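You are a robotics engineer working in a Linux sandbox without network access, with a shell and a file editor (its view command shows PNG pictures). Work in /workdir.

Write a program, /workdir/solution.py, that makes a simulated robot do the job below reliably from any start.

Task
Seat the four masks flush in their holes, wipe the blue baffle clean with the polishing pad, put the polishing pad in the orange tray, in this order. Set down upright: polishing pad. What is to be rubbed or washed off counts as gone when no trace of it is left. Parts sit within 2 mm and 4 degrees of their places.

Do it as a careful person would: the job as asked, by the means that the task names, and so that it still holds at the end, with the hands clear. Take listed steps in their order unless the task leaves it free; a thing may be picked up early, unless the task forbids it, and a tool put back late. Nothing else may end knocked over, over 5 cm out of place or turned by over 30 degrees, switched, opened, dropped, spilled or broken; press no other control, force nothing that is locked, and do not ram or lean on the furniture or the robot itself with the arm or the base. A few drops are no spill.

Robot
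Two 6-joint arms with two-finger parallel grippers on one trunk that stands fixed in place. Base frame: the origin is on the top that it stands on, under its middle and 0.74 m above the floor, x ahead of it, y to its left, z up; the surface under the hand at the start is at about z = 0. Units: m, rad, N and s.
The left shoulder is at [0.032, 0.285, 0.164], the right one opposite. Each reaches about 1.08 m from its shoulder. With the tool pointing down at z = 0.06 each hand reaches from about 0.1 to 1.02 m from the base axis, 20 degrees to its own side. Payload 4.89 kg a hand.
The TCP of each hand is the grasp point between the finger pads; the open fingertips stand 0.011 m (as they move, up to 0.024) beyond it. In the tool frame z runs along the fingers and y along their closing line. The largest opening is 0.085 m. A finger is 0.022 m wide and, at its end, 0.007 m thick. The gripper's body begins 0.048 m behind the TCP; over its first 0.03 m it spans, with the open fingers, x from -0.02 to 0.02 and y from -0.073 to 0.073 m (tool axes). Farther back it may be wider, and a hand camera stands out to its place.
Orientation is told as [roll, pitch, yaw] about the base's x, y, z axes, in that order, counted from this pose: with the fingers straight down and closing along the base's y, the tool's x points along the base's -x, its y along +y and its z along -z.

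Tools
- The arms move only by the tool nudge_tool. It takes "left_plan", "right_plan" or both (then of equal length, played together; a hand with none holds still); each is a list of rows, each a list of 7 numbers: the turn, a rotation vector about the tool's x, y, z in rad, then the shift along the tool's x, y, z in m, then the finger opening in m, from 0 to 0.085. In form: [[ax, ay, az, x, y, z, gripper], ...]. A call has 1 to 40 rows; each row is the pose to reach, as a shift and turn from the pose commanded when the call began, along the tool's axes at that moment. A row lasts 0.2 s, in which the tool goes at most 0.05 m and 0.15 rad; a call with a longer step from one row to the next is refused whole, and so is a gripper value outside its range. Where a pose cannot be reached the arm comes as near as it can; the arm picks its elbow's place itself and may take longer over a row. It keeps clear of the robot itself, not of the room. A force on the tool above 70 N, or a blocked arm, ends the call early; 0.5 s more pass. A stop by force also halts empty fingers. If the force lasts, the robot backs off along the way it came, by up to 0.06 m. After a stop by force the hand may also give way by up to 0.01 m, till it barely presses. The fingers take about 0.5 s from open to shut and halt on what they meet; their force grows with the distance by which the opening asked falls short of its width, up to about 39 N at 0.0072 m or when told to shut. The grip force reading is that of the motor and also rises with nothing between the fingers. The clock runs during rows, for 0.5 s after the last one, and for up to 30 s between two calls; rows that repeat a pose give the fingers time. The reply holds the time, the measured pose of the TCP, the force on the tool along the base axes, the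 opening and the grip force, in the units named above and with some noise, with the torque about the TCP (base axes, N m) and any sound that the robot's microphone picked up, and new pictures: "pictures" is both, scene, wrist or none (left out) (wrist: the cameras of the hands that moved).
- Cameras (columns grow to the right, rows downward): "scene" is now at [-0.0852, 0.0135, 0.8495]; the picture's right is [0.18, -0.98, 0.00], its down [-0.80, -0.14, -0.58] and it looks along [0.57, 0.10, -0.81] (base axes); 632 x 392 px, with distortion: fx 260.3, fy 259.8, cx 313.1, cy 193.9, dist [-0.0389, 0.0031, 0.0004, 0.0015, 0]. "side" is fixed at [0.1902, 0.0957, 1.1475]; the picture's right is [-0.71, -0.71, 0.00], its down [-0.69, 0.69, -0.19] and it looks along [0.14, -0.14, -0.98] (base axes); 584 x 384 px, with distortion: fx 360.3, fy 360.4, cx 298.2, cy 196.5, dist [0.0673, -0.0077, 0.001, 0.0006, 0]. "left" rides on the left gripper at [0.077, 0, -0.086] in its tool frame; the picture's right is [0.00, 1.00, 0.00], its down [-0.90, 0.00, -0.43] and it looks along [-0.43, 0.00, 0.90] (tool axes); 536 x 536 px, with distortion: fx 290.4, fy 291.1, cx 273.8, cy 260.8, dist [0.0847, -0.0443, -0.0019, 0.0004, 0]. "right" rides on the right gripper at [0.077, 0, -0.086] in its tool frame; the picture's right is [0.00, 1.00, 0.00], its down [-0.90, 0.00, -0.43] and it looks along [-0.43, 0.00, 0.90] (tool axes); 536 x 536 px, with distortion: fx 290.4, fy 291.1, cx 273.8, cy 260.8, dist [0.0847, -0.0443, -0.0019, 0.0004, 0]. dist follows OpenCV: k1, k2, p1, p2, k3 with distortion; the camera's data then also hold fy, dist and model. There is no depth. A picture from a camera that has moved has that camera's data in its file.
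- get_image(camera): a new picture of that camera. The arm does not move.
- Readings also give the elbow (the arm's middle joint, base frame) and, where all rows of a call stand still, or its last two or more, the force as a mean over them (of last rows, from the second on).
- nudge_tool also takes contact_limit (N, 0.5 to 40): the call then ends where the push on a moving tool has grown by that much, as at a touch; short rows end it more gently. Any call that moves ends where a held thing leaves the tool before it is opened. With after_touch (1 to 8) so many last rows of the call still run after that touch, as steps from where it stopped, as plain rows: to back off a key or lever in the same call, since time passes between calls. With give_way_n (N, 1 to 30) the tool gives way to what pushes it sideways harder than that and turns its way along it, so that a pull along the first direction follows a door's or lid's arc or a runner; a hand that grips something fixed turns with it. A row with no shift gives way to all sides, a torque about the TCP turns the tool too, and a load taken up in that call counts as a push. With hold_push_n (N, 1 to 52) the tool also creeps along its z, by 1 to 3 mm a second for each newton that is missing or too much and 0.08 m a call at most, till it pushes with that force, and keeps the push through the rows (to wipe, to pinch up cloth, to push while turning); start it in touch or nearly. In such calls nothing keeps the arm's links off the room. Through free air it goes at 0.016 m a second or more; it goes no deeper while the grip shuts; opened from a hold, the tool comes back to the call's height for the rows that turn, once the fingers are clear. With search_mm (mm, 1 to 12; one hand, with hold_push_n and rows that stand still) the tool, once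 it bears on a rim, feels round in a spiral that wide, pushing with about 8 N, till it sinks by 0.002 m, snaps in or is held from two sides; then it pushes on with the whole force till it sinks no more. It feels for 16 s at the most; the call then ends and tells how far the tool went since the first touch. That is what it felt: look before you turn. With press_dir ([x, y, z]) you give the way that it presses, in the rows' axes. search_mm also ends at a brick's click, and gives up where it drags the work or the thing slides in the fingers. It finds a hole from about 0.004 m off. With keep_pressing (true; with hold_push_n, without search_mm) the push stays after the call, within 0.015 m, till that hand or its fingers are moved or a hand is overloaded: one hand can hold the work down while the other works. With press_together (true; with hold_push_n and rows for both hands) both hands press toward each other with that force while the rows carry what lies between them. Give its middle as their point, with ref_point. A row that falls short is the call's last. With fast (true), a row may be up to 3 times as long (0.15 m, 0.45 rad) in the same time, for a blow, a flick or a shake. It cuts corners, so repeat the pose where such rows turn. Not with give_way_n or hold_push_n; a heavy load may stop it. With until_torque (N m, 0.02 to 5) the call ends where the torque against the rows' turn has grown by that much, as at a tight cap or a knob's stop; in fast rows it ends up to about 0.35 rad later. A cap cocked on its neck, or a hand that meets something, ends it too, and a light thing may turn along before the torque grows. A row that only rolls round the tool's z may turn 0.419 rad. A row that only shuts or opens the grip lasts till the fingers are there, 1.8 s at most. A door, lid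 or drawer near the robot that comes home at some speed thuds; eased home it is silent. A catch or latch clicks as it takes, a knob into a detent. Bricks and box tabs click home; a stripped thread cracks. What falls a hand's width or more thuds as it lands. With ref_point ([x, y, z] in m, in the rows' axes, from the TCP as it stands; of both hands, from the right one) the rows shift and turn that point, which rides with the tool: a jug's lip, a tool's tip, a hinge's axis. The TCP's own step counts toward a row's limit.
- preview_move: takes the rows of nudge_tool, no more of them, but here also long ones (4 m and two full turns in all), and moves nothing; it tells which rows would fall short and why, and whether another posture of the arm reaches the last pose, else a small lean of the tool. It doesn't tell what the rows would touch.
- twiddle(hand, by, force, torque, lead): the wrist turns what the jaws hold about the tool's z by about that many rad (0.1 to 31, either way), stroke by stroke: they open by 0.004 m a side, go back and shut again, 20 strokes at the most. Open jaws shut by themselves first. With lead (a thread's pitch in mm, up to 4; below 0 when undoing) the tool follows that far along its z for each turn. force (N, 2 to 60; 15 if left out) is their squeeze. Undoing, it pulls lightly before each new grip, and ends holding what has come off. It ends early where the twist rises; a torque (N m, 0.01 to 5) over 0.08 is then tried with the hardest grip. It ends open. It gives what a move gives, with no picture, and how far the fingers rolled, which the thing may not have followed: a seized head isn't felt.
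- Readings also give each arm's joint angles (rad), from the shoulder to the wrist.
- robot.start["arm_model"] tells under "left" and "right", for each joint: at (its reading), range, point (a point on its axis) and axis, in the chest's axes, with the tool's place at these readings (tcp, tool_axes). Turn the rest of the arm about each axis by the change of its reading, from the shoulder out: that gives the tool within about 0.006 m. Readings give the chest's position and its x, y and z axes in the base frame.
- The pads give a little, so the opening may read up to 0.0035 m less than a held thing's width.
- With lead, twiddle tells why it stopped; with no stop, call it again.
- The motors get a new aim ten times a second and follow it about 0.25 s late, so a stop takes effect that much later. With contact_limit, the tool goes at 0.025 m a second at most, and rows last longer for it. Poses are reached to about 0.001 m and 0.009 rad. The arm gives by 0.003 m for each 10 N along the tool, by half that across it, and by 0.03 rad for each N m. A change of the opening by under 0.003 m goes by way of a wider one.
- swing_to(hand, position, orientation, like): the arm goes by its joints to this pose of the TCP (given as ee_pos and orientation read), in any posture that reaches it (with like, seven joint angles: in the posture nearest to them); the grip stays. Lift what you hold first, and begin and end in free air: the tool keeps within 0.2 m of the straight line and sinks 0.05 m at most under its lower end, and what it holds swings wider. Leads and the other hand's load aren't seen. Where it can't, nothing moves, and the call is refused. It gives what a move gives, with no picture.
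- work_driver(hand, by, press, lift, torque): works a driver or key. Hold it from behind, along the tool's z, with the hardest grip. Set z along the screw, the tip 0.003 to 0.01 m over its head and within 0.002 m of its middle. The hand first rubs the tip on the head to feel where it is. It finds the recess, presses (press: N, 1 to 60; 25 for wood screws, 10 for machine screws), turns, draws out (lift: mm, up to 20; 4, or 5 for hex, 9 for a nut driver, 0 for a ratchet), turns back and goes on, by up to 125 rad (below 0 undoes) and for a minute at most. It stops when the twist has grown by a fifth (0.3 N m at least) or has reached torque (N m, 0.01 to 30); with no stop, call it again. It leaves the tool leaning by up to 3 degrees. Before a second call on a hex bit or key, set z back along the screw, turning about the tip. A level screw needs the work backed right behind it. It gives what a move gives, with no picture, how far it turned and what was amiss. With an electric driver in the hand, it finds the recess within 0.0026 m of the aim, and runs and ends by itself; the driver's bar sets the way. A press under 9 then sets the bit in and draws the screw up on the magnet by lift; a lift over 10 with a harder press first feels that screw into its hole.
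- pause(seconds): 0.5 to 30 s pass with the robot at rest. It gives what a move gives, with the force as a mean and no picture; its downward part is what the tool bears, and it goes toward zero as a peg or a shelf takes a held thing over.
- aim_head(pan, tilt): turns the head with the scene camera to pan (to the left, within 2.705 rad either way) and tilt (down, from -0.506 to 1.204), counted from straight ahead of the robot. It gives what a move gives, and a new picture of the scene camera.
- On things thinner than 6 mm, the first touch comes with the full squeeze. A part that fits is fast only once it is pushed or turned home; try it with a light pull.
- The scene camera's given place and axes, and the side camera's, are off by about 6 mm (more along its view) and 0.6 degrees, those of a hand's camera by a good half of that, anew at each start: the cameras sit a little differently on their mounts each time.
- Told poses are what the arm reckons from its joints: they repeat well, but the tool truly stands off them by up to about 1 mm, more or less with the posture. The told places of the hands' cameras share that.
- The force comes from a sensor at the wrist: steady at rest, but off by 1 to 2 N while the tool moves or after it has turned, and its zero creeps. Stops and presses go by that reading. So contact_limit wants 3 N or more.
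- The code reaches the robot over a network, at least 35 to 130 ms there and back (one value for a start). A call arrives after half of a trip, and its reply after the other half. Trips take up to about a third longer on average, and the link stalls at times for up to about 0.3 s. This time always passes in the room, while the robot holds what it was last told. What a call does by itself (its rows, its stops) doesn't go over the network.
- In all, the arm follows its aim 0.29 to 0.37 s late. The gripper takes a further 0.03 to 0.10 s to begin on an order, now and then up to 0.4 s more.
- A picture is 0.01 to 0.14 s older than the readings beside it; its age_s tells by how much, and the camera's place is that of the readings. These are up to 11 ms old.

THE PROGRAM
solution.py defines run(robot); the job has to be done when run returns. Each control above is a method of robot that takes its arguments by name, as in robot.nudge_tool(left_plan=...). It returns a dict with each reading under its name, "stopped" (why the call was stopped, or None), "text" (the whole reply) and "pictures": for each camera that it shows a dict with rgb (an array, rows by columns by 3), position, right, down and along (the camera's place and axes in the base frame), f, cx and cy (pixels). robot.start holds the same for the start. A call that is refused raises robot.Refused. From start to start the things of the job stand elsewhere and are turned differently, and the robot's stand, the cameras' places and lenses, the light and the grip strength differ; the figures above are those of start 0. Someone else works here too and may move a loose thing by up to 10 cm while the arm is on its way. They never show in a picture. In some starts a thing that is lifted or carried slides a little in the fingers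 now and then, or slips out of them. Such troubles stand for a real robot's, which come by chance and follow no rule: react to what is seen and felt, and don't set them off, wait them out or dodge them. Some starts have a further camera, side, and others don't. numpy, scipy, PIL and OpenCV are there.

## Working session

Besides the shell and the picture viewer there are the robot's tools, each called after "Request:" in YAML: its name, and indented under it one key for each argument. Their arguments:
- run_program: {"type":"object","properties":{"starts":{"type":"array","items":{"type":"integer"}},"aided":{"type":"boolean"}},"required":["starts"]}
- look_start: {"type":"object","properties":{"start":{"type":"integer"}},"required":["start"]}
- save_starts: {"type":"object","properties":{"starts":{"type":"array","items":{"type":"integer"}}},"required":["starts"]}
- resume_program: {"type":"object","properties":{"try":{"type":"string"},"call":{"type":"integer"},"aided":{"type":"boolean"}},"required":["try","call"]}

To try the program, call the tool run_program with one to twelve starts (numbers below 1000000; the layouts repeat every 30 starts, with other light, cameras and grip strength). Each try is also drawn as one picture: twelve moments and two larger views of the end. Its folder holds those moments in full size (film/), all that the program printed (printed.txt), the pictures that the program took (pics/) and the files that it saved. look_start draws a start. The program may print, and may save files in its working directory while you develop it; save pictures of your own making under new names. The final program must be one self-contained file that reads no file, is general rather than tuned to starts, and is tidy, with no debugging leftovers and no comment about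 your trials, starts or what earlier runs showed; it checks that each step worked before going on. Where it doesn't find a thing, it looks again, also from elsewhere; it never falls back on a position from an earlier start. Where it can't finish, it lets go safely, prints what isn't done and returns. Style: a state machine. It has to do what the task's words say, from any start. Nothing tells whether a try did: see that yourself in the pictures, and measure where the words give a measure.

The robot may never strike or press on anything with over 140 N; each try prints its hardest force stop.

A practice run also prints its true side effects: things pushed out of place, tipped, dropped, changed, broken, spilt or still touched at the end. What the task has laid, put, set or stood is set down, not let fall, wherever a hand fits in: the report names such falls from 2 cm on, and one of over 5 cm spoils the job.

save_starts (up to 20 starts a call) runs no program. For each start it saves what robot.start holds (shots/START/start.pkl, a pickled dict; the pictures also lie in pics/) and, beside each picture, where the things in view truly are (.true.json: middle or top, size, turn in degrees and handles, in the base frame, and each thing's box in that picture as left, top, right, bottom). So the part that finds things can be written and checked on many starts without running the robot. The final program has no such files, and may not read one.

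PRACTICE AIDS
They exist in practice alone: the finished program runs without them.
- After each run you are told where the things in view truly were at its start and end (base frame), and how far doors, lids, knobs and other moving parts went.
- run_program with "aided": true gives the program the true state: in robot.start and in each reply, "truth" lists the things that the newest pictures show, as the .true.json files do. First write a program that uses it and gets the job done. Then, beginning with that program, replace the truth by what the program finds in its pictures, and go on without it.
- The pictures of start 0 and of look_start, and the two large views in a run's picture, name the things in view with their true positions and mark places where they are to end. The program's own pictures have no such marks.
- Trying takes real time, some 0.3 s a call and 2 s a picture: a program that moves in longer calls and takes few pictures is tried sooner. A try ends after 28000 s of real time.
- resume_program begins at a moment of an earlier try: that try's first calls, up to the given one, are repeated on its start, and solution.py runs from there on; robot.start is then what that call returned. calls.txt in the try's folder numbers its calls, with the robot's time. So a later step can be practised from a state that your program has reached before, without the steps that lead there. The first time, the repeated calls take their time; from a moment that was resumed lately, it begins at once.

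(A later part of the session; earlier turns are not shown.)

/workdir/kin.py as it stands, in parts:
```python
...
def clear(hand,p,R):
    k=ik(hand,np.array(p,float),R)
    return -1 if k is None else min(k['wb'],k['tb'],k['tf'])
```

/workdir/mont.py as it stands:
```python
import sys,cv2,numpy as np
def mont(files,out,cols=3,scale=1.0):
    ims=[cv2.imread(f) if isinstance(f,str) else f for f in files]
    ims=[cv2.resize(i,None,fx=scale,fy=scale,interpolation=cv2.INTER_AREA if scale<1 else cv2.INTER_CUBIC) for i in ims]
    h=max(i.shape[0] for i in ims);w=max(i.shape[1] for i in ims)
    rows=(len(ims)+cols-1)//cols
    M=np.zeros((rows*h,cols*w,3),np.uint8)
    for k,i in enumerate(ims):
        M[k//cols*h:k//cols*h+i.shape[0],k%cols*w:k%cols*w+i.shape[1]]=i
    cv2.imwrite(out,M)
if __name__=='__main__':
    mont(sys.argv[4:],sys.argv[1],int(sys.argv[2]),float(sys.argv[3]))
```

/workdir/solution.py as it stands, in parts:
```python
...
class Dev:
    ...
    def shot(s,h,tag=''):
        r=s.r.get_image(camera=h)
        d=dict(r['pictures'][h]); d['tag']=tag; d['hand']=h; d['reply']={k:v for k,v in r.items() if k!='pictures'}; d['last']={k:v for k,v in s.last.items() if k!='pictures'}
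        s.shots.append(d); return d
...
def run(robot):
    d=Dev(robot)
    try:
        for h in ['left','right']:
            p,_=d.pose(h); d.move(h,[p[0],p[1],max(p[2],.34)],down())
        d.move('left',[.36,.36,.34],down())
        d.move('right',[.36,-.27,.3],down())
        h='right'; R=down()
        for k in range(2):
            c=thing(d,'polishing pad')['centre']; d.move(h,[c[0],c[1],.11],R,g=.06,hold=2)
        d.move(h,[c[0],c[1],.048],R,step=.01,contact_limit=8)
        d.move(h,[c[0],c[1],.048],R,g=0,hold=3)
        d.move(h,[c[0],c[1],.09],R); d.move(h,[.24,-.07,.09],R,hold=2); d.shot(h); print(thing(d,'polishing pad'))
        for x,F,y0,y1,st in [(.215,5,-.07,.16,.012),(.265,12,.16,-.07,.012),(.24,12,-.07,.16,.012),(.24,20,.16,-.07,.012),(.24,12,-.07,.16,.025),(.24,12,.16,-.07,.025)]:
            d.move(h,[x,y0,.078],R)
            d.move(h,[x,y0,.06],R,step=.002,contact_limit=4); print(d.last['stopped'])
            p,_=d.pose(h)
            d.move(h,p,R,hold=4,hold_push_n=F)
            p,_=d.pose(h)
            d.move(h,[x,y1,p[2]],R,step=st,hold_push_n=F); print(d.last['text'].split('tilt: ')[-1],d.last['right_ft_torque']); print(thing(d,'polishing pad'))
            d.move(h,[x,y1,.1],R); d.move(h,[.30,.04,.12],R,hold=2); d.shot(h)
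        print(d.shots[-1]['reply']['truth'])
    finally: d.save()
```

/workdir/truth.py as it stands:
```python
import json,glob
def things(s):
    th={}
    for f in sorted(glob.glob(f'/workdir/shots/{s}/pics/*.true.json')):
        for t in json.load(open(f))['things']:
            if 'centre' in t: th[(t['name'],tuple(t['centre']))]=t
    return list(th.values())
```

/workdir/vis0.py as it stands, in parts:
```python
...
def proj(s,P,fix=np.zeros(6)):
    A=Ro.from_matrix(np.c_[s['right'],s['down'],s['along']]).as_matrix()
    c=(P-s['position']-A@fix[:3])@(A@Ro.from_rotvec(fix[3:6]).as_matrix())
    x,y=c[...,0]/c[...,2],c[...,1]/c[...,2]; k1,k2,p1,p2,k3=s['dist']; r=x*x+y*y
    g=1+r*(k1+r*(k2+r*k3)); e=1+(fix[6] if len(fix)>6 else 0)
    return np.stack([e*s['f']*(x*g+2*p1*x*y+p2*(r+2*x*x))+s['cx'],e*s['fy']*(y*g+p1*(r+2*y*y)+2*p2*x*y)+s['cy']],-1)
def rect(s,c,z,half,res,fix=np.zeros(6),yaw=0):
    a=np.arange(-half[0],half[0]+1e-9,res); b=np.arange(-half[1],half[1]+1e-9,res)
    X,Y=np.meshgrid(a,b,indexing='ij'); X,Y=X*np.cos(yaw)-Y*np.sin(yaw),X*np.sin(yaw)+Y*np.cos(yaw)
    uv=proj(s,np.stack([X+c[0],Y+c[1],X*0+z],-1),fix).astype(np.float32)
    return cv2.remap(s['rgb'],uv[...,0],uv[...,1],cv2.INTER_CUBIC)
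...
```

Request:
run_program:
  starts: [7]
  aided: true

```text
start 7: the program ran to its end; ended at 92 s after 62 calls; force stops 0; side effects: mk pad is still touched; picture: runs/006_start7/film.png
truly, at the start (base frame, m): woofer mask middle [0.256, 0.359, 0.014], turned -109.0 degrees; woofer mask middle [0.439, 0.343, 0.014], turned -117.0 degrees; tweeter mask middle [0.19, -0.251, 0.014], turned -80.0 degrees; port mask middle [0.239, -0.403, 0.013], turned -111.0 degrees; polishing pad middle [0.356, -0.26, 0.03], turned -90.0 degrees; blue baffle middle [0.302, 0.035, 0.014], turned -90.0 degrees; orange tray top [0.365, -0.37, 0.004], turned -90.0 degrees; leaflet middle [0.574, 0.031, 0.133], turned -87.0 degrees; notebook middle [0.6, -0.435, 0.007], turned -6.0 degrees; orange tray middle [0.365, -0.37, 0.009], turned -90.0 degrees
truly, at the end (base frame, m): woofer mask middle [0.256, 0.359, 0.014], turned -109.0 degrees; woofer mask middle [0.439, 0.343, 0.014], turned -117.0 degrees; tweeter mask middle [0.19, -0.251, 0.014], turned -80.0 degrees; polishing pad middle [0.3, 0.04, 0.101], turned -90.0 degrees; blue baffle middle [0.302, 0.035, 0.014], turned -90.0 degrees; orange tray top [0.365, -0.37, 0.004], turned -90.0 degrees; leaflet middle [0.574, 0.031, 0.133], turned -87.0 degrees; pen pot middle [0.61, 0.535, 0.049], turned -90.0 degrees; orange tray middle [0.365, -0.37, 0.009], turned -90.0 degrees
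, 0.3413]
left_orientation: [0.0, -0.002, 0.0]
left_force: [0.3, -0.3, -0.5]
left_ft_torque: [0.04, 0.03, 0.0]
left_width: 0.0853
left_grasp_force: 0.1
left_joint angles: [-0.255, -0.527, 0.0, 1.965, 1.44, 1.569, -0.253]
left_elbow: [-0.145, 0.3601, 0.531]
right_ee_pos: [0.2411, -0.0682, 0.071]
right_orientation: [0.005, -0.002, 0.002]
right_force: [-0.2, 4.8, 12.0]
right_ft_torque: [-0.15, 0.0, -0.01]
right_width: 0.032
right_grasp_force: 38.1
right_joint angles: [0.749, -0.016, 0.0, 2.37, 2.356, 1.569, 0.747]
right_elbow: [0.05, -0.42, 0.5891]
right joints allow a turn about the tool's z of: [2.269, -3.665]
chest position: [-0.0001, 0.0, 0.1639]
chest axes: [[1.0, 0.0, 0.0001], [0.0, 1.0, 0.0], [-0.0001, 0.0, 1.0]] [-0.15, 0.0, -0.01]
{'name': 'polishing pad', 'centre': [0.241, -0.068, 0.053], 'size': [0.054, 0.054, 0.06], 'yaw': -90.0, 'tilt': 0, 'foot_top_z': [0.023, 0.083]}
move right [ 0.24 -0.07  0.1 ] err mm [-0.9 -2.3 -4.6] rot [-0.005  0.007  0.002] F [0.1, 0.4, -1.1] w 0.032 38.1 t 89.7 None
move right [0.3  0.04 0.12] err mm [ 0.1  0.4 -0.6] rot [-0.007  0.002  0.002] F [-0.2, 0.6, -0.6] w 0.032 37.7 t 91.6 None
[{'name': 'woofer mask', 'centre': [0.256, 0.359, 0.014], 'size': [0.116, 0.116, 0.029], 'yaw': -109.0, 'tilt': 0, 'foot_top_z': [0.0, 0.029]}, {'name': 'woofer mask', 'centre': [0.439, 0.343, 0.014], 'size': [0.116, 0.116, 0.029], 'yaw': -117.0, 'tilt': 0, 'foot_top_z': [0.0, 0.029]}, {'name': 'tweeter mask', 'centre': [0.19, -0.251, 0.014], 'size': [0.061, 0.072, 0.029], 'yaw': -80.0, 'tilt': 0, 'foot_top_z': [0.0, 0.029]}, {'name': 'port mask', 'centre': [0.239, -0.403, 0.013], 'size': [0.027, 0.072, 0.027], 'yaw': -111.0, 'tilt': 0, 'foot_top_z': [0.0, 0.027]}, {'name': 'polishing pad', 'centre': [0.3, 0.04, 0.101], 'size': [0.054, 0.054, 0.06], 'yaw':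 -90.0, 'tilt': 1, 'foot_top_z': [0.071, 0.132]}, {'name': 'blue baffle', 'centre': [0.302, 0.035, 0.014], 'size': [0.42, 0.215, 0.019], 'yaw': -90.0, 'tilt': 0, 'foot_top_z': [0.004, 0.023]}, {'name': 'orange tray', 'top': [0.365, -0.37, 0.004], 'size': [0.1, 0.1], 'yaw': -90.0}, {'name': 'leaflet', 'centre': [0.574, 0.031, 0.133], 'size': [0.42, 0.193, 0.265], 'yaw': -87.0, 'tilt': 0, 'foot_top_z': [0.0, 0.265]}, {'name': 'pen pot', 'centre': [0.61, 0.535, 0.049], 'size': [0.08, 0.08, 0.098], 'yaw': -90.0, 'tilt': 0, 'foot_top_z': [0.0, 0.098]}, {'name': 'orange tray', 'centre': [0.365, -0.37, 0.009], 'size': [0.11, 0.11, 0.018], 'yaw': -90.0, 'tilt': 0, 'foot_top_z': [0.0, 0.018]}]
```

```bash
cd /workdir; cut -c1-260 runs/006_start7/printed.txt | sed -n 7,32p; python3 - <<'E'
import pickle,glob
from mont import mont
S=pickle.load(open(f'runs/006_start7/shots.pkl','rb'))
mont([s['rgb'][:420,:,::-1].copy() for s in S[:7]],'v/a.png',4,.85)
E
```

```text
move right [ 0.356 -0.26   0.048] err mm [ 0.1 -0.3  0.2] rot [-0.002  0.004  0.   ] F [0.2, 0.1, 0.1] w 0.0598 0.1 t 13.1 None
move right [ 0.356 -0.26   0.048] err mm [0.3 0.1 0.2] rot [ 0.002 -0.003  0.   ] F [-0.8, -0.6, 3.2] w 0.032 37.8 t 14.6 None
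move right [ 0.356 -0.26   0.09 ] err mm [-0.4 -0.1 -0.6] rot [-0.005  0.     0.   ] F [-0.1, 0.2, -1.2] w 0.032 38.0 t 15.8 None
move right [ 0.24 -0.07  0.09] err mm [ 0.1  0.1 -0.2] rot [ 0.004  0.004 -0.   ] F [0.5, -0.2, -0.6] w 0.032 37.3 t 18.1 None
{'name': 'polishing pad', 'centre': [0.24, -0.07, 0.072], 'size': [0.054, 0.054, 0.06], 'yaw': -90.0, 'tilt': 0, 'foot_top_z': [0.042, 0.102]}
move right [ 0.215 -0.07   0.078] err mm [0.1 0.  0.4] rot [-0.004 -0.003 -0.   ] F [0.8, 0.0, -0.6] w 0.032 37.4 t 19.3 None
move right [ 0.215 -0.07   0.06 ] err mm [ 0.3  0.3 11.4] rot [-0.002 -0.003 -0.   ] F [-0.6, -0.4, 0.9] w 0.032 37.8 t 21.1 stopped in row 6 (right hand): the force on the tool changed by as much as was asked; the commanded pose now lies on the row's line, as
stopped in row 6 (right hand): the force on the tool changed by as much as was asked; the commanded pose now lies on the row's line, as far along as the tool got
move right [ 0.2153 -0.0697  0.0714] err mm [-0.1 -0.2 -0.1] rot [ 0.002 -0.002 -0.002] F [-0.5, -0.9, 3.1] w 0.032 38.0 t 22.9 None
move right [0.215  0.16   0.0713] err mm [-0.8 -0.9 -0.3] rot [ 0.002 -0.002 -0.002] F [-0.3, -1.7, 3.5] w 0.032 37.6 t 27.6 None
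t: 27.6
left_ee_pos: [0.3601, 0.3592, 0.3413]
left_orientation: [0.0, -0.002, 0.0]
left_force: [0.5, 0.3, -0.1]
left_ft_torque: [-0.04, 0.05, 0.0]
left_width: 0.0853
left_grasp_force: 0.1
left_joint angles: [-0.253, -0.527, 0.0, 1.965, 1.44, 1.571, -0.253]
left_elbow: [-0.145, 0.3601, 0.532]
right_ee_pos: [0.2142, 0.1591, 0.071]
right_orientation: [0.002, -0.002, -0.002]
right_force: [-0.3, -1.7, 3.5]
right_ft_torque: [0.05, -0.16, -0.03]
right_width: 0.032
right_grasp_force: 37.6
right_joint angles: [1.086, 0.419, 0.0, 1.808, 2.229, 1.573, 1.087]
```

View /workdir/v/a.png

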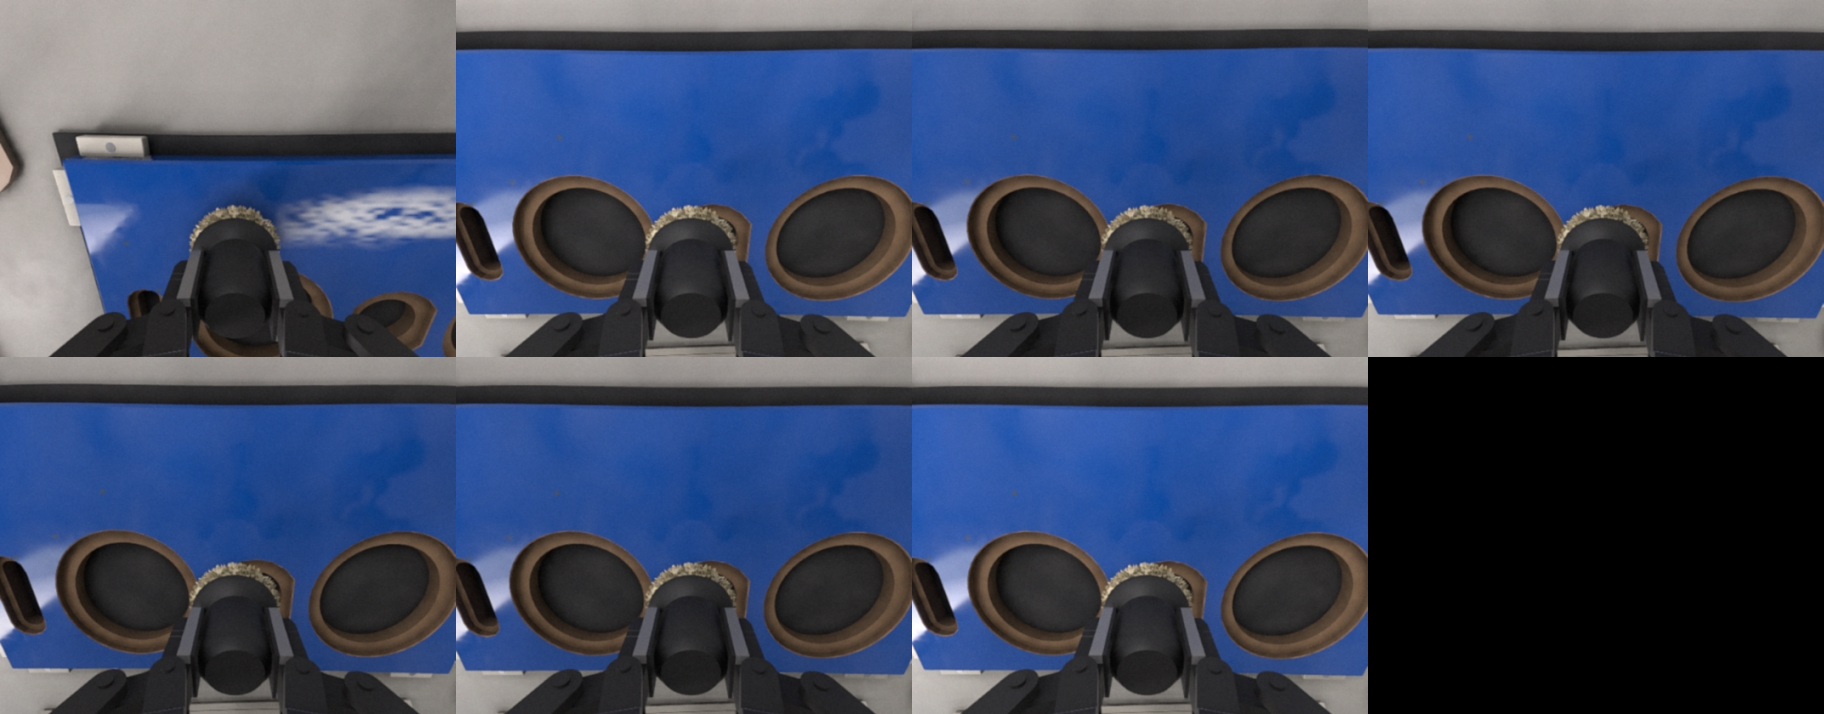

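```bash
cd /workdir; cat > m2.py <<'E'
from vis0 import *
from truth import things
from mont import mont
np.set_printoptions(precision=2)
for st in (1,4,7,12,23):
    S=pickle.load(open(f'runs/005_start{st}/shots.pkl','rb')); T=things(st)
    for i,name in ((1,'woofer mask'),(3,'tweeter mask')):
        s=S[i]; im=cv2.GaussianBlur(s['rgb'].astype(np.float32),(0,0),1.2)+1
        px=im[:300].reshape(-1,3); g=px[(px.max(1)<1.3*px.min(1))&(px.min(1)>50)]; w=np.exp(np.median(np.log(g/g.mean(1,keepdims=True)),0))*np.median(g.mean(1))
        l=np.log(im/w); F=np.dstack([l[...,0]-l[...,1],l[...,1]-l[...,2],np.exp(l.mean(2))])
        def ring(c,r,z):
            a=np.linspace(0,6.28,40); u=proj(s,np.c_[c[0]+r*np.cos(a),c[1]+r*np.sin(a),a*0+z]).round().astype(int).clip(0,535); v=F[u[:,1],u[:,0]]
            return '%s±%s'%(np.median(v,0),v.std(0)[:2])
        c=[t for t in T if t['name']==name][0]['centre']; pad=[t for t in T if 'pad' in t['name']][0]['centre']
        print(st,i,w.round(),'plate',ring(c,.04 if i==1 else .022,.005),'knob',ring(c,.002,.029),'table',ring(c,.075 if i==1 else .046,0),*(('rebate',ring((.33,.162),.053,.018)) if i==1 else ('pad',ring(pad,.012,.03),'tray',ring((.365,-.37),.03,0))))
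S=pickle.load(open(f'runs/005_start23/shots.pkl','rb'))
a=rect(S[0],(.4,.35),0,(.45,.4),.002); b=rect(S[2],(.4,-.35),0,(.45,.4),.002)
W=pickle.load(open(f'runs/006_start7/shots.pkl','rb')); S7=pickle.load(open(f'runs/005_start7/shots.pkl','rb'))
r=[rect(x,(.24,.035),.023,(.056,.15),.00075) for x in (S7[4],W[1],W[6])]
d=np.clip(128+6*(r[1].astype(int)-r[2]),0,255).astype(np.uint8)
mont([b[...,::-1].copy(),a[...,::-1].copy(),np.vstack([r[0],r[1],d])[...,::-1].copy()],'v/a.png',3,1.3)
E
python3 m2.py
```

```text
1 1 [109. 104.  95.] plate [0.12 0.09 0.95]±[0.01 0.02] knob [0.24 0.31 0.79]±[0. 0.] table [0.   0.   0.96]±[0.   0.01] rebate [0.19 0.18 0.55]±[0.01 0.05]
1 3 [150. 144. 135.] plate [0.11 0.1  0.99]±[0.01 0.02] knob [0.23 0.33 0.87]±[0. 0.] table [0.   0.01 0.97]±[0. 0.] pad [-0.01 -0.03  0.22]±[0.03 0.02] tray [0.62 0.83 0.64]±[0.02 0.1 ]
4 1 [103. 105. 103.] plate [0.11 0.09 1.01]±[0.01 0.02] knob [0.24 0.3  0.85]±[0.01 0.01] table [-0.    0.    0.99]±[0.01 0.01] rebate [0.19 0.18 0.58]±[0.02 0.06]
4 3 [176. 168. 157.] plate [0.11 0.1  0.9 ]±[0.01 0.02] knob [0.23 0.32 0.79]±[0. 0.] table [0.   0.   0.87]±[0. 0.] pad [ 0.01 -0.03  0.21]±[0.04 0.03] tray [0.62 0.84 0.59]±[0.02 0.08]
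7 1 [124. 128. 120.] plate [0.11 0.09 1.01]±[0.01 0.02] knob [0.25 0.29 0.78]±[0.02 0.01] table [-0.  0.  1.]±[0.01 0.01] rebate [0.18 0.18 0.61]±[0.06 0.14]
7 3 [181. 174. 170.] plate [0.11 0.09 1.03]±[0.01 0.02] knob [0.22 0.32 0.87]±[0. 0.] table [0.   0.   0.98]±[0. 0.] pad [-0.01 -0.03  0.27]±[0.02 0.01] tray [0.6  0.83 0.63]±[0.03 0.1 ]
12 1 [117. 118. 111.] plate [0.11 0.09 0.96]±[0.01 0.02] knob [0.24 0.3  0.81]±[0.01 0.01] table [-0.    0.    0.96]±[0. 0.] rebate [0.18 0.16 0.55]±[0.02 0.07]
12 3 [145. 135. 124.] plate [0.11 0.09 0.89]±[0.01 0.02] knob [0.23 0.31 0.77]±[0.01 0.03] table [0.   0.01 0.87]±[0. 0.] pad [ 0.01 -0.03  0.22]±[0.04 0.02] tray [0.63 0.83 0.59]±[0.01 0.06]
23 1 [117. 115. 109.] plate [0.12 0.09 0.96]±[0.01 0.02] knob [0.22 0.26 0.69]±[0.01 0.02] table [-0.    0.    0.98]±[0. 0.] rebate [0.18 0.18 0.56]±[0.2  0.28]
23 3 [131. 132. 127.] plate [0.12 0.1  0.98]±[0.01 0.02] knob [0.23 0.33 0.85]±[0.   0.01] table [0.   0.   0.97]±[0. 0.] pad [-0.01 -0.03  0.26]±[0.01 0.01] tray [0.62 0.84 0.63]±[0.02 0.07]
```

View /workdir/v/a.png

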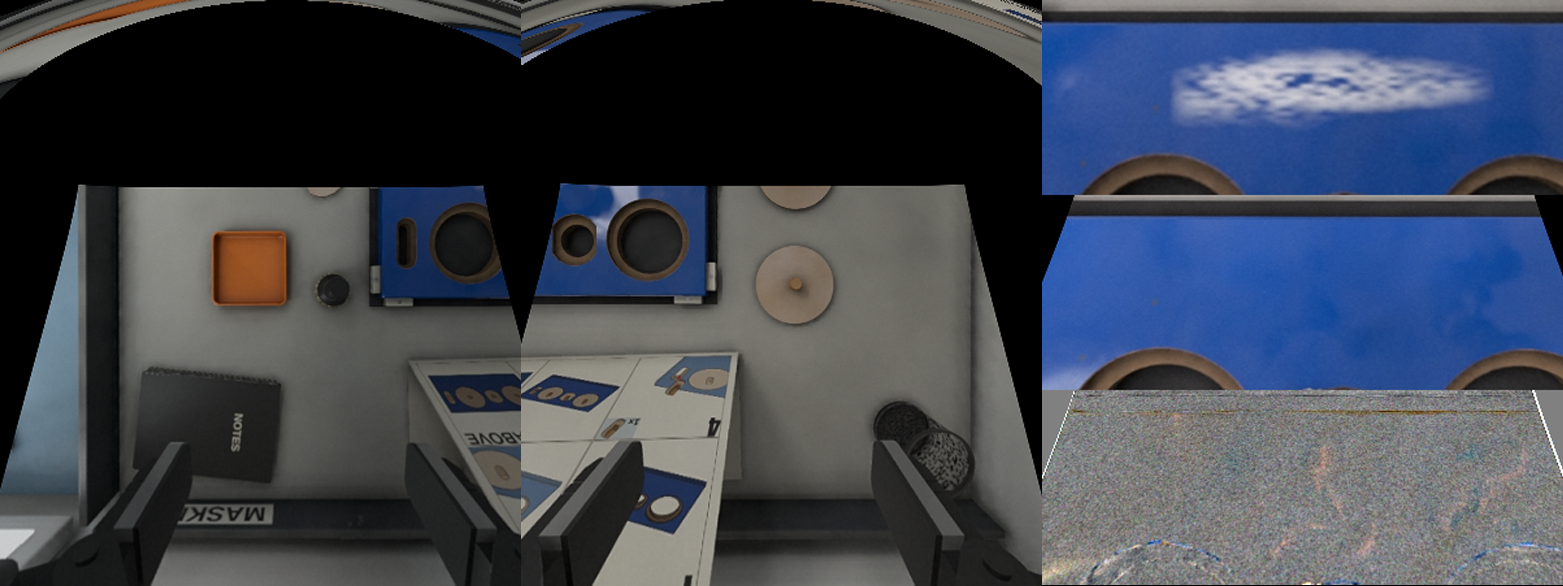

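```bash
cd /workdir; df -h . | tail -1; mkdir -p src; cat > src/a_parts.py <<'E'
"""Seat four masks in the baffle, wipe the baffle with the pad, put the pad in the tray.

Everything is found with the hand cameras, whose mounts are first calibrated on the
rims of the baffle's holes. The job is run by the state machine in class Job.

A hand pose is [x, y, z, yaw, lean]: the grip point near the fingertips, the turn about
the vertical, and the lean about the fingers' closing line. A thing's pose is
[x, y, z, yaw, tilt about x, tilt about y], taken at the middle of its plate's top face.
"""
import itertools
from collections import Counter
from dataclasses import dataclass
from enum import Enum, auto
from functools import cached_property

import cv2
import numpy as np
from scipy import ndimage
from scipy.optimize import least_squares
from scipy.spatial.distance import cdist
from scipy.spatial.transform import Rotation

UP = np.array([0.0, 0.0, 1.0])

# The robot (m, rad).
UPPER_ARM, FOREARM, WRIST_SIDE, WRIST_LINK, WRIST_TO_TCP = 0.425, 0.392, 0.134, 0.1, 0.242
WIDE_OPEN = 0.085
GRIP_AHEAD = 0.012                         # from the TCP to the grip point
TIP_AHEAD = 0.012                          # from the grip point to the nearly shut tips
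FINGER_HALF = 0.011
CAMERA_AT = np.array([0.077, 0.0, -0.086])
GAZE = 0.15                                # lean at which the free part of the view is plumb
OWN_BODY_GAP = 0.036                       # the arm refuses to come nearer to itself

# The bench that the arms have to stay within (m).
BENCH_AHEAD, BENCH_ASIDE = 0.70, 0.62
TALL = 0.28                                # what may stand behind the baffle
SAFE_HEIGHT = 0.33

# Forces (N).
TOUCH, SEAT_PUSH, WIPE_PUSH = 5.0, 12.0, 8.0
GIVE = 0.0003                              # m that the arm gives for each N


class Trouble(Exception):
    """A step did not go as it should."""


# ---------------------------------------------------------------- shapes

def arc(radius, start, end, corners):
    angles = np.linspace(start, end, corners)
    return radius * np.c_[np.cos(angles), np.sin(angles)]


def doubled(half):
    return np.vstack([half, -half])


def circle(radius):
    return arc(radius, 0, 2 * np.pi, 49)[:-1]


def rectangle(half_x, half_y):
    return doubled(np.array([[half_x, -half_y], [half_x, half_y]]))


def turned(points, yaw):
    c, s = np.cos(yaw), np.sin(yaw)
    return np.asarray(points) @ np.array([[c, s], [-s, c]])


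def wrapped(angle, period):
    return (angle + period / 2) % period - period / 2 if period else 0.0


def apart(a, b):
    return float(np.hypot(a[0] - b[0], a[1] - b[1]))


def at_height(points, z):
    return np.c_[points, np.full(len(points), z)]


def sampled(outline, count):
    """Evenly spaced points on a polygon, and its outward normals there."""
    sides = np.roll(outline, -1, axis=0) - outline
    lengths = np.linalg.norm(sides, axis=1)
    ends = np.cumsum(lengths)
    along = (np.arange(count) + 0.5) * ends[-1] / count
    side = np.searchsorted(ends, along)
    way = sides[side] / lengths[side, None]
    points = outline[side] + way * (along - ends[side] + lengths[side])[:, None]
    return at_height(points, 0.0), at_height(np.c_[way[:, 1], -way[:, 0]], 0.0)


def thing_axes(pose):
    tilt = cv2.Rodrigues(np.array([pose[4], pose[5], 0.0]))[0]
    return tilt @ cv2.Rodrigues(pose[3] * UP)[0]


def placed(points, pose):
    return points @ thing_axes(pose).T + pose[:3]


@dataclass(eq=False)
class Shape:
    """A flat plate with a knob on it; period is the turn after which it looks the same."""
    name: str
    colour: str
    outline: np.ndarray
    thickness: float
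    period: float
    knob: np.ndarray = None
    knob_height: float = 0.0

    @property
    def radius(self):
        return np.linalg.norm(self.outline, axis=1).max()

    @property
    def has_bar(self):
        return len(self.knob) == 4


WOOFER = Shape("woofer mask", "wood", circle(0.058), 0.005, 0.0, circle(0.009), 0.024)
TWEETER = Shape("tweeter mask", "wood", doubled(arc(0.0361, -1.011, 1.011, 7)), 0.005, np.pi,
                circle(0.009), 0.024)
PORT = Shape("port mask", "wood", doubled(arc(0.0136, -np.pi / 2, np.pi / 2, 7) + [0.0225, 0]),
             0.005, np.pi, rectangle(0.015, 0.006), 0.022)
PAD = Shape("polishing pad", "black", circle(0.025), 0.013, 0.0, circle(0.016), 0.043)
TRAY = Shape("orange tray", "orange", rectangle(0.055, 0.055), 0.018, np.pi / 2)
MASKS = (WOOFER, WOOFER, TWEETER, PORT)    # in the leaflet's order
BAFFLE_SIZE = np.array([0.215, 0.42])
BAFFLE_TOP = 0.023                         # nominal; measured before it is relied on
TRAY_FLOOR = 0.004


@dataclass(eq=False)
class Thing:
    shape: Shape
    pose: np.ndarray
    score: float = 1.0

    @property
    def tilt(self):
        return float(np.hypot(*self.pose[4:]))

    def blocks(self):
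        """Rounded upright boxes round it: x, y, yaw, half x, half y, rounding, top."""
        x, y, z, yaw = self.pose[:4]
        parts = [(self.shape.outline, z + self.shape.radius * np.sin(self.tilt))]
        if self.shape.knob is not None:
            parts.append((self.shape.knob, z + self.shape.knob_height + 0.004))
        found = []
        for outline, top in parts:
            half = outline.max(axis=0)
            rounding = 0.0 if len(outline) == 4 else half.min()
            found.append([x, y, yaw, *(half - rounding), rounding, top])
        return found


E
cat > src/b_vision.py <<'E'
# ---------------------------------------------------------------- seeing

class Grid:
    """A level sheet of sample points; rows run along its own x, columns along its own y."""

    def __init__(self, middle, half, z, step, yaw=0.0):
        self.step, self.z = step, z
        ticks = [np.arange(-h, h + step / 2, step) for h in np.broadcast_to(half, 2)]
        self.local = np.stack(np.meshgrid(*ticks, indexing="ij"), axis=-1)
        self.xy = turned(self.local, yaw) + np.asarray(middle)[:2]
        self.points = np.dstack([self.xy, np.full(self.xy.shape[:2], z)])

    def covered_by(self, thing, margin):
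        local = turned(self.xy - thing.pose[:2], -thing.pose[3])
        points, normals = sampled(thing.shape.outline, 32)
        return (local @ normals[:, :2].T - (points * normals).sum(axis=1)).max(axis=2) < margin


class Camera:
    """What has been learnt of a hand camera: its mount's error and the bench's colour in it."""

    def __init__(self):
        self.mount = np.zeros(6)
        self.white = None

    def balanced(self, rgb):
        rgb = rgb.astype(np.float32) + 1
        if self.white is None:
            pixels = cv2.GaussianBlur(rgb, (0, 0), 2)[:len(rgb) * 5 // 9].reshape(-1, 3)
            light = pixels[pixels.min(axis=1) >= np.percentile(pixels.min(axis=1), 45)]
            level = light.mean(axis=1, keepdims=True)
            self.white = np.median(light / level, axis=0) * np.median(level)
        return rgb / self.white


class View:
    """One picture of a hand camera, with its geometry and its colours."""

    def __init__(self, picture, camera, blinds):
        self.camera = camera
        self.rgb = camera.balanced(picture["rgb"])
        self.told_origin = np.array(picture["position"], float)
        self.told_axes = Rotation.from_matrix(
            np.c_[picture["right"], picture["down"], picture["along"]]).as_matrix()
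        self.focal = np.array([picture["f"], picture.get("fy", picture["f"])])
        self.centre = np.array([picture["cx"], picture["cy"]])
        self.dist = picture.get("dist", np.zeros(5))
        self.free = np.zeros(self.rgb.shape[:2], np.uint8)
        self.free[2:-2, 2:-2] = 1
        for points in blinds:
            self.hide(points)

    @property
    def origin(self):
        return self.told_origin + self.told_axes @ self.camera.mount[:3]

    def project(self, points):
        axes = self.told_axes @ cv2.Rodrigues(self.camera.mount[3:])[0]
        local = (points - self.origin) @ axes
        depth = np.maximum(local[..., 2], 1e-3)
        x, y = local[..., 0] / depth, local[..., 1] / depth
        k1, k2, p1, p2, k3 = self.dist
        inside = x * x + y * y < 2.0
        r2 = np.minimum(x * x + y * y, 2.0)
        gain = 1 + r2 * (k1 + r2 * (k2 + r2 * k3))
        u = x * gain + inside * (2 * p1 * x * y + p2 * (r2 + 2 * x * x))
        v = y * gain + inside * (2 * p2 * x * y + p1 * (r2 + 2 * y * y))
        return np.stack([u, v], axis=-1) * self.focal + self.centre

    def hide(self, points):
        """Marks what lies behind a convex body as not seen."""
        hull = cv2.convexHull(np.clip(self.project(points), -9000, 9000).astype(np.int32))
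        cv2.fillConvexPoly(self.free, hull, 0)

    @staticmethod
    def pick(image, pixels):
        pixels = np.clip(pixels, -9000, 9000).astype(np.float32)
        return cv2.remap(image.astype(np.float32), pixels[..., 0], pixels[..., 1], cv2.INTER_LINEAR)

    def sees(self, points):
        return self.pick(self.free, self.project(points)[None])[0] > 0.99

    def flatten(self, image, grid):
        """The image as it lies on the grid, and where the grid is seen."""
        pixels = self.project(grid.points)
        return self.pick(image, pixels), self.pick(self.free, pixels) > 0.99

    @cached_property
    def tones(self):
        """Redness, yellowness and brightness, all against the bench."""
        soft = cv2.GaussianBlur(self.rgb, (0, 0), 1.0)
        red, green, blue = np.moveaxis(np.log(soft), 2, 0)
        return red - green, green - blue, soft.max(axis=2)

    def likeness(self, colour):
        red, yellow, bright = self.tones
        if colour == "wood":
            wood = (red > 0.055) & (red < 0.36) & (yellow > 0.02) & (yellow < 0.5) & (bright > 0.3)
            dull = (red + yellow > 0.3) & (yellow < 0.25) & (bright < 0.75)
            return wood * (1 - 0.5 * dull)
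        if colour == "knob":
            return (red > 0.17) & (red < 0.38) & (yellow > 0.21) & (yellow < 0.55)
        if colour == "black":
            return (bright < 0.45) & (np.abs(red + yellow) < 0.45)
        if colour == "orange":
            return (red > 0.36) & (yellow > 0.3)
        if colour == "blue":
            return (red < -0.05) & (yellow < -0.25)
        return (red + yellow > 0.15) | (bright < 0.45) & (yellow > -0.25)     # an open hole

    @cached_property
    def signals(self):
        """For each kind of edge an image that steps up, going outward, and the least step."""
        red, _, blue = np.moveaxis(self.rgb, 2, 0)
        return {"rim": (blue - red, 0.04), "wood": (self.rgb, 0.025),
                "knob": (-self.tones[0] - self.tones[1], 0.025),
                "black": (np.minimum(self.rgb.max(axis=2), 0.7), 0.04)}

    def edges(self, kind, points, normals, reach):
        """The innermost clear edge within reach (px) of each point: seen, found, pixel, normal."""
        image, least = self.signals[kind]
        pixels = self.project(points)
        along = self.project(points + 1e-4 * np.cross(UP, normals)) - pixels
        across = np.c_[-along[:, 1], along[:, 0]] / (np.linalg.norm(along, axis=1)[:, None] + 1e-12)
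        offsets = np.arange(-reach - 2, reach + 2.01, 0.25)
        scan = pixels[:, None] + offsets[None, :, None] * across[:, None]
        aside = np.c_[across[:, 1], -across[:, 0]][:, None]
        profile = np.atleast_3d(sum(self.pick(image, scan + k * aside) for k in (-1, 0, 1)) / 3)
        slope = 4 * ndimage.gaussian_filter1d(profile, 3, axis=1, order=1)
        slope = np.linalg.norm(slope, axis=2) if slope.shape[2] > 1 else slope[..., 0]
        free = ndimage.minimum_filter1d(self.pick(self.free, scan), 13, axis=1) > 0.99
        peak = (slope >= np.roll(slope, 1, axis=1)) & (slope > np.roll(slope, -1, axis=1)) & free
        peak &= np.abs(offsets) <= reach
        peak &= slope > np.maximum(least, 0.45 * (slope * peak).max(axis=1, keepdims=True))
        first, rows = peak.argmax(axis=1), np.arange(len(points))
        before, at, after = (slope[rows, first + k] for k in (-1, 0, 1))
        fine = np.clip(0.5 * (before - after) / (before - 2 * at + after - 1e-9), -1, 1)
        seen = free[:, len(offsets) // 2]
        where = pixels + (offsets[first] + 0.25 * fine)[:, None] * across
        return seen, seen & peak.any(axis=1), where, across


def match(grid, like, seen, shape, yaws=None, least_seen=0.6, count=1):
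    """The best places for a shape: its colour inside the outline, and none round it."""
    if yaws is None:
        yaws = np.arange(0, shape.period, np.pi / 20) if shape.period else [0.0]
    reach = int((shape.radius + 0.012) / grid.step)
    seen = seen.astype(np.float32)
    best, best_yaw = np.full(like.shape, -1.0), np.zeros(like.shape)
    for yaw in yaws:
        inside = np.zeros((2 * reach + 1,) * 2, np.uint8)
        corners = (turned(shape.outline, yaw)[:, ::-1] / grid.step + reach) * 16
        cv2.fillConvexPoly(inside, corners.round().astype(np.int32), 1, shift=4)
        away = ndimage.distance_transform_edt(inside == 0) * grid.step
        score, enough = 0.0, True
        for sign, part in ((1, inside), (-1, (away > 0.0015) & (away < 0.009))):
            kernel = (part / part.sum()).astype(np.float32)
            share = cv2.filter2D(seen, -1, kernel, borderType=cv2.BORDER_CONSTANT)
            total = cv2.filter2D(like * seen, -1, kernel, borderType=cv2.BORDER_CONSTANT)
            score = score + sign * total / np.maximum(share, 1e-3)
            enough = enough & (share > least_seen)
        better = enough & (score > best)
        best[better], best_yaw[better] = score[better], yaw
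    found = []
    for _ in range(count):
        at = np.unravel_index(cv2.GaussianBlur(best, (0, 0), 0.7).argmax(), best.shape)
        found.append(Thing(shape, np.r_[grid.points[at], best_yaw[at], 0, 0], best[at]))
        best[np.linalg.norm(grid.xy - grid.xy[at], axis=2) < 1.5 * shape.radius] = -1
    return found


def contours(shape, pose, eye):
    """The edges of a thing as seen from eye: kind, points, normals and weights, in its axes."""
    eye = (eye - pose[:3]) @ thing_axes(pose)
    rim, rim_normals = sampled(shape.outline, 96)
    wall = ((eye - rim) * rim_normals).sum(axis=1) / eye[2] * shape.thickness
    knob, knob_normals = sampled(shape.knob, 40)
    if shape is PAD:
        return [("black", rim, rim_normals, np.ones(len(rim))),
                ("black", knob + shape.knob_height * UP, knob_normals, np.ones(len(knob)))]
    knob[((eye - knob) * knob_normals).sum(axis=1) < 0, 2] = shape.knob_height - 0.001
    return [("wood", rim, rim_normals, np.where(wall > 0.0005, 0.4, 1.0)),
            ("knob", knob, knob_normals, np.full(len(knob), 0.6))]


def refine(thing, views, slack, reaches=(6, 4, 2.5)):
    """Fits a thing to its edges; slack is how far each of its six numbers is expected to be off.

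    The score becomes the share of the plate's visible outline that lies on an edge.
    """
    pose, score = thing.pose.copy(), 0.0
    for reach in reaches:
        marks, visible = [], 0
        for view in views:
            for part, (kind, points, normals, weights) in enumerate(
                    contours(thing.shape, pose, view.origin)):
                seen, found, where, across = view.edges(
                    kind, placed(points, pose), normals @ thing_axes(pose).T, reach)
                marks.append((view, points[found], where[found], across[found] * weights[found, None]))
                visible += seen.sum() * (part == 0)

        def misses(trial):
            return [((view.project(placed(points, trial)) - where) * across).sum(axis=1)
                    for view, points, where, across in marks]

        def residuals(trial):
            miss = np.concatenate(misses(trial))
            scale = reach / 5
            return np.r_[scale * np.sign(miss) * np.sqrt(np.log1p((miss / scale) ** 2)),
                         (trial - thing.pose) / slack]

        pose = least_squares(residuals, pose, x_scale=[1e-3] * 3 + [0.02] * 3, max_nfev=25).x
        score = (np.abs(np.concatenate(misses(pose)[::2])) < 1.0).sum() / max(visible, 20)
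    return Thing(thing.shape, pose, score)


def has_knob(view, thing):
    """Whether the knob's colour shows where the top of the knob should be."""
    top = placed(at_height(0.6 * sampled(thing.shape.knob, 24)[0][:, :2], thing.shape.knob_height),
                 thing.pose)
    colour = "black" if thing.shape is PAD else "knob"
    return view.pick(view.likeness(colour), view.project(top)[None]).mean() > 0.35


def find_baffle(view):
    """The largest blue patch as x, y and yaw, and whether it has the baffle's size."""
    grid = Grid(view.origin, 0.5, BAFFLE_TOP, 0.002)
    like, seen = view.flatten(view.likeness("blue"), grid)
    labels, count = ndimage.label(ndimage.binary_opening((like > 0.5) & seen))
    if not count:
        return None, False
    patch = labels == np.bincount(labels.ravel())[1:].argmax() + 1
    middle, size, angle = cv2.minAreaRect(grid.xy[patch].astype(np.float32) * 1000)
    yaw = wrapped(np.radians(angle) + np.pi / 2 * (size[0] > size[1]), np.pi)
    whole = np.abs(np.sort(size) / 1000 - BAFFLE_SIZE).max() < 0.03
    return np.r_[np.array(middle) / 1000, yaw], whole


def find_holes(view, baffle):
    """One hole for each mask, in the order of MASKS; None unless all are there."""
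    grid = Grid(baffle, 0.26, BAFFLE_TOP, 0.0015)
    like, seen = view.flatten(view.likeness("hole"), grid)
    holes = [hole for shape, count in Counter(MASKS).items()
             for hole in match(grid, like, seen, shape, count=count)]
    return holes if min(hole.score for hole in holes) > 0.6 else None


def calibrate(views, holes):
    """Fits the camera's mount and the holes' places to the rims in several views."""
    camera = views[0].camera
    rims = [sampled(hole.shape.outline, int(1500 * hole.shape.radius)) for hole in holes]
    start = np.r_[np.zeros(6), BAFFLE_TOP, 0.0014, np.ravel([h.pose[[0, 1, 3]] for h in holes])]
    slack = np.r_[[0.005] * 3, [0.008] * 3, 0.005, 0.0002, [0.02, 0.02, 0.2] * len(holes)]

    def poses(values):
        return [np.array([x, y, values[6], yaw, 0, 0]) for x, y, yaw in values[8:].reshape(-1, 3)]

    def model(values):
        camera.mount = values[:6].copy()
        pairs = list(zip(rims, poses(values)))
        return (np.vstack([placed(p + values[7] * n, pose) for (p, n), pose in pairs]),
                np.vstack([n @ thing_axes(pose).T for (_, n), pose in pairs]))

    def misses(values):
        points = model(values)[0]
        return np.concatenate([((view.project(points) - where) * across).sum(axis=1)[found]
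                               for view, (_, found, where, across) in zip(views, marks)])

    values = start.copy()
    for reach in (20, 10, 4, 2):
        points, normals = model(values)
        marks = [view.edges("rim", points, normals, reach) for view in views]
        values = least_squares(lambda v: np.r_[misses(v), (v - start) / slack], values,
                               loss="soft_l1", f_scale=reach / 5, x_scale=slack, max_nfev=30).x
    score = (np.abs(misses(values)) < 0.8).sum() / max(sum(mark[0].sum() for mark in marks), 1)
    return [Thing(hole.shape, pose, score) for hole, pose in zip(holes, poses(values))]


def find_dirt(views, grid, holes):
    """Where the lacquer is pale from every side; a reflection moves with the camera."""
    pale, looks = np.full(grid.xy.shape[:2], np.inf), 0
    for view in views:
        soft = cv2.GaussianBlur(view.rgb, (0, 0), 0.8)
        flat, seen = view.flatten(soft, grid)
        if seen.any():
            red = flat[..., 0] / np.median(flat[seen][:, 2])
            pale = np.where(seen, np.minimum(pale, red), pale)
            looks = looks + seen
    judged = np.asarray(looks) >= 2
    for hole in holes:
        judged = judged & ~grid.covered_by(hole, 0.005)
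    if not judged.any():
        return judged, judged
    lacquer = np.median(pale[judged])
    return ndimage.binary_opening(judged & (pale > lacquer + 0.14), np.ones((2, 2))), judged


E
cat > src/c_arm.py <<'E'
# ---------------------------------------------------------------- moving

def hand_axes(pose):
    cy, sy, cl, sl = np.cos(pose[3]), np.sin(pose[3]), np.cos(pose[4]), np.sin(pose[4])
    return np.array([[-cy * cl, -sy, -cy * sl], [-sy * cl, cy, -sy * sl], [sl, 0.0, -cl]])


def shifted(pose, shift):
    return np.r_[pose[:3] + np.asarray(shift), pose[3:]]


def drawn_back(pose, distance):
    return shifted(pose, -distance * hand_axes(pose)[:, 2])


def looking_at(point, distance, yaw=0.0, lean=GAZE):
    """The hand pose from which the camera has the point in the free part of its view."""
    axes = hand_axes([0, 0, 0, yaw, lean])
    camera = np.asarray(point)[:3] - distance * axes @ [-np.sin(GAZE), 0, np.cos(GAZE)]
    return np.r_[camera + axes @ (GRIP_AHEAD * UP - CAMERA_AT), yaw, lean]


def stepped(poses, step, turn=0.11):
    """The poses after the first, with enough between them for steps of that size."""
    path = []
    for a, b in zip(poses, poses[1:]):
        count = max(np.linalg.norm((b - a)[:3]) / step, np.linalg.norm((b - a)[3:]) / turn, 1)
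        path.extend(np.linspace(a, b, int(np.ceil(count)) + 1)[1:])
    return np.array(path)


def balls(start, end, radius, count):
    share = np.arange(count)[:, None] / max(count - 1, 1)
    return np.hstack([start + share * np.subtract(end, start), np.full((count, 1), radius)])


def gap_between(some, others):
    return (cdist(some[:, :3], others[:, :3]) - some[:, 3:] - others[:, 3]).min()


HAND_BALLS = np.vstack([balls([0, 0, -0.17], [0, 0, -0.09], 0.04, 5),
                        balls([0.08, 0, -0.098], [0.04, 0, -0.11], 0.02, 3),
                        balls([-0.04, 0, -0.11], [-0.04, 0, -0.085], 0.02, 2),
                        balls([0, -0.05, -0.06], [0, 0.05, -0.06], 0.02, 6)])


class Link:
    """The robot, and the readings of its last reply."""

    def __init__(self, robot):
        self.robot = robot
        self.readings = robot.start

    def nudge(self, **arguments):
        self.readings = self.robot.nudge_tool(**arguments)
        return self.readings["stopped"]


class Arm:
    """One arm: its moves, its camera and the room that its links take up."""

    def __init__(self, link, name):
        self.link, self.name = link, name
        start = link.robot.start
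        self.base = np.add(start["chest position"], start["arm_model"][name]["point"][0])
        self.side = np.sign(self.base[1])
        self.home = np.array([0.42, self.base[1], SAFE_HEIGHT, 0.0, 0.0])
        self.camera = Camera()
        self.opening = WIDE_OPEN
        self.yaw = 0.0
        self.holes = None                  # as this arm measures them
        self.grip = None                   # the held thing and the hand's pose when it was seen

    def reading(self, name):
        return np.array(self.link.readings[f"{self.name}_{name}"], float)

    @property
    def axes(self):
        return Rotation.from_euler("xyz", self.reading("orientation")).as_matrix() * [-1, 1, -1]

    @property
    def pose(self):
        _, lean, yaw = self.reading("orientation")
        point = self.reading("ee_pos") + GRIP_AHEAD * self.axes[:, 2]
        return np.r_[point, self.yaw + wrapped(yaw - self.yaw, 2 * np.pi), lean]

    def take(self, thing):
        """Notes how the thing now sits in the fingers."""
        self.grip = (thing.shape, (thing.pose[:3] - self.pose[:3]) @ self.axes,
                     self.axes.T @ thing_axes(thing.pose))

    def load(self, pose=None):
        """The held thing, with the hand where it is or at the given pose."""
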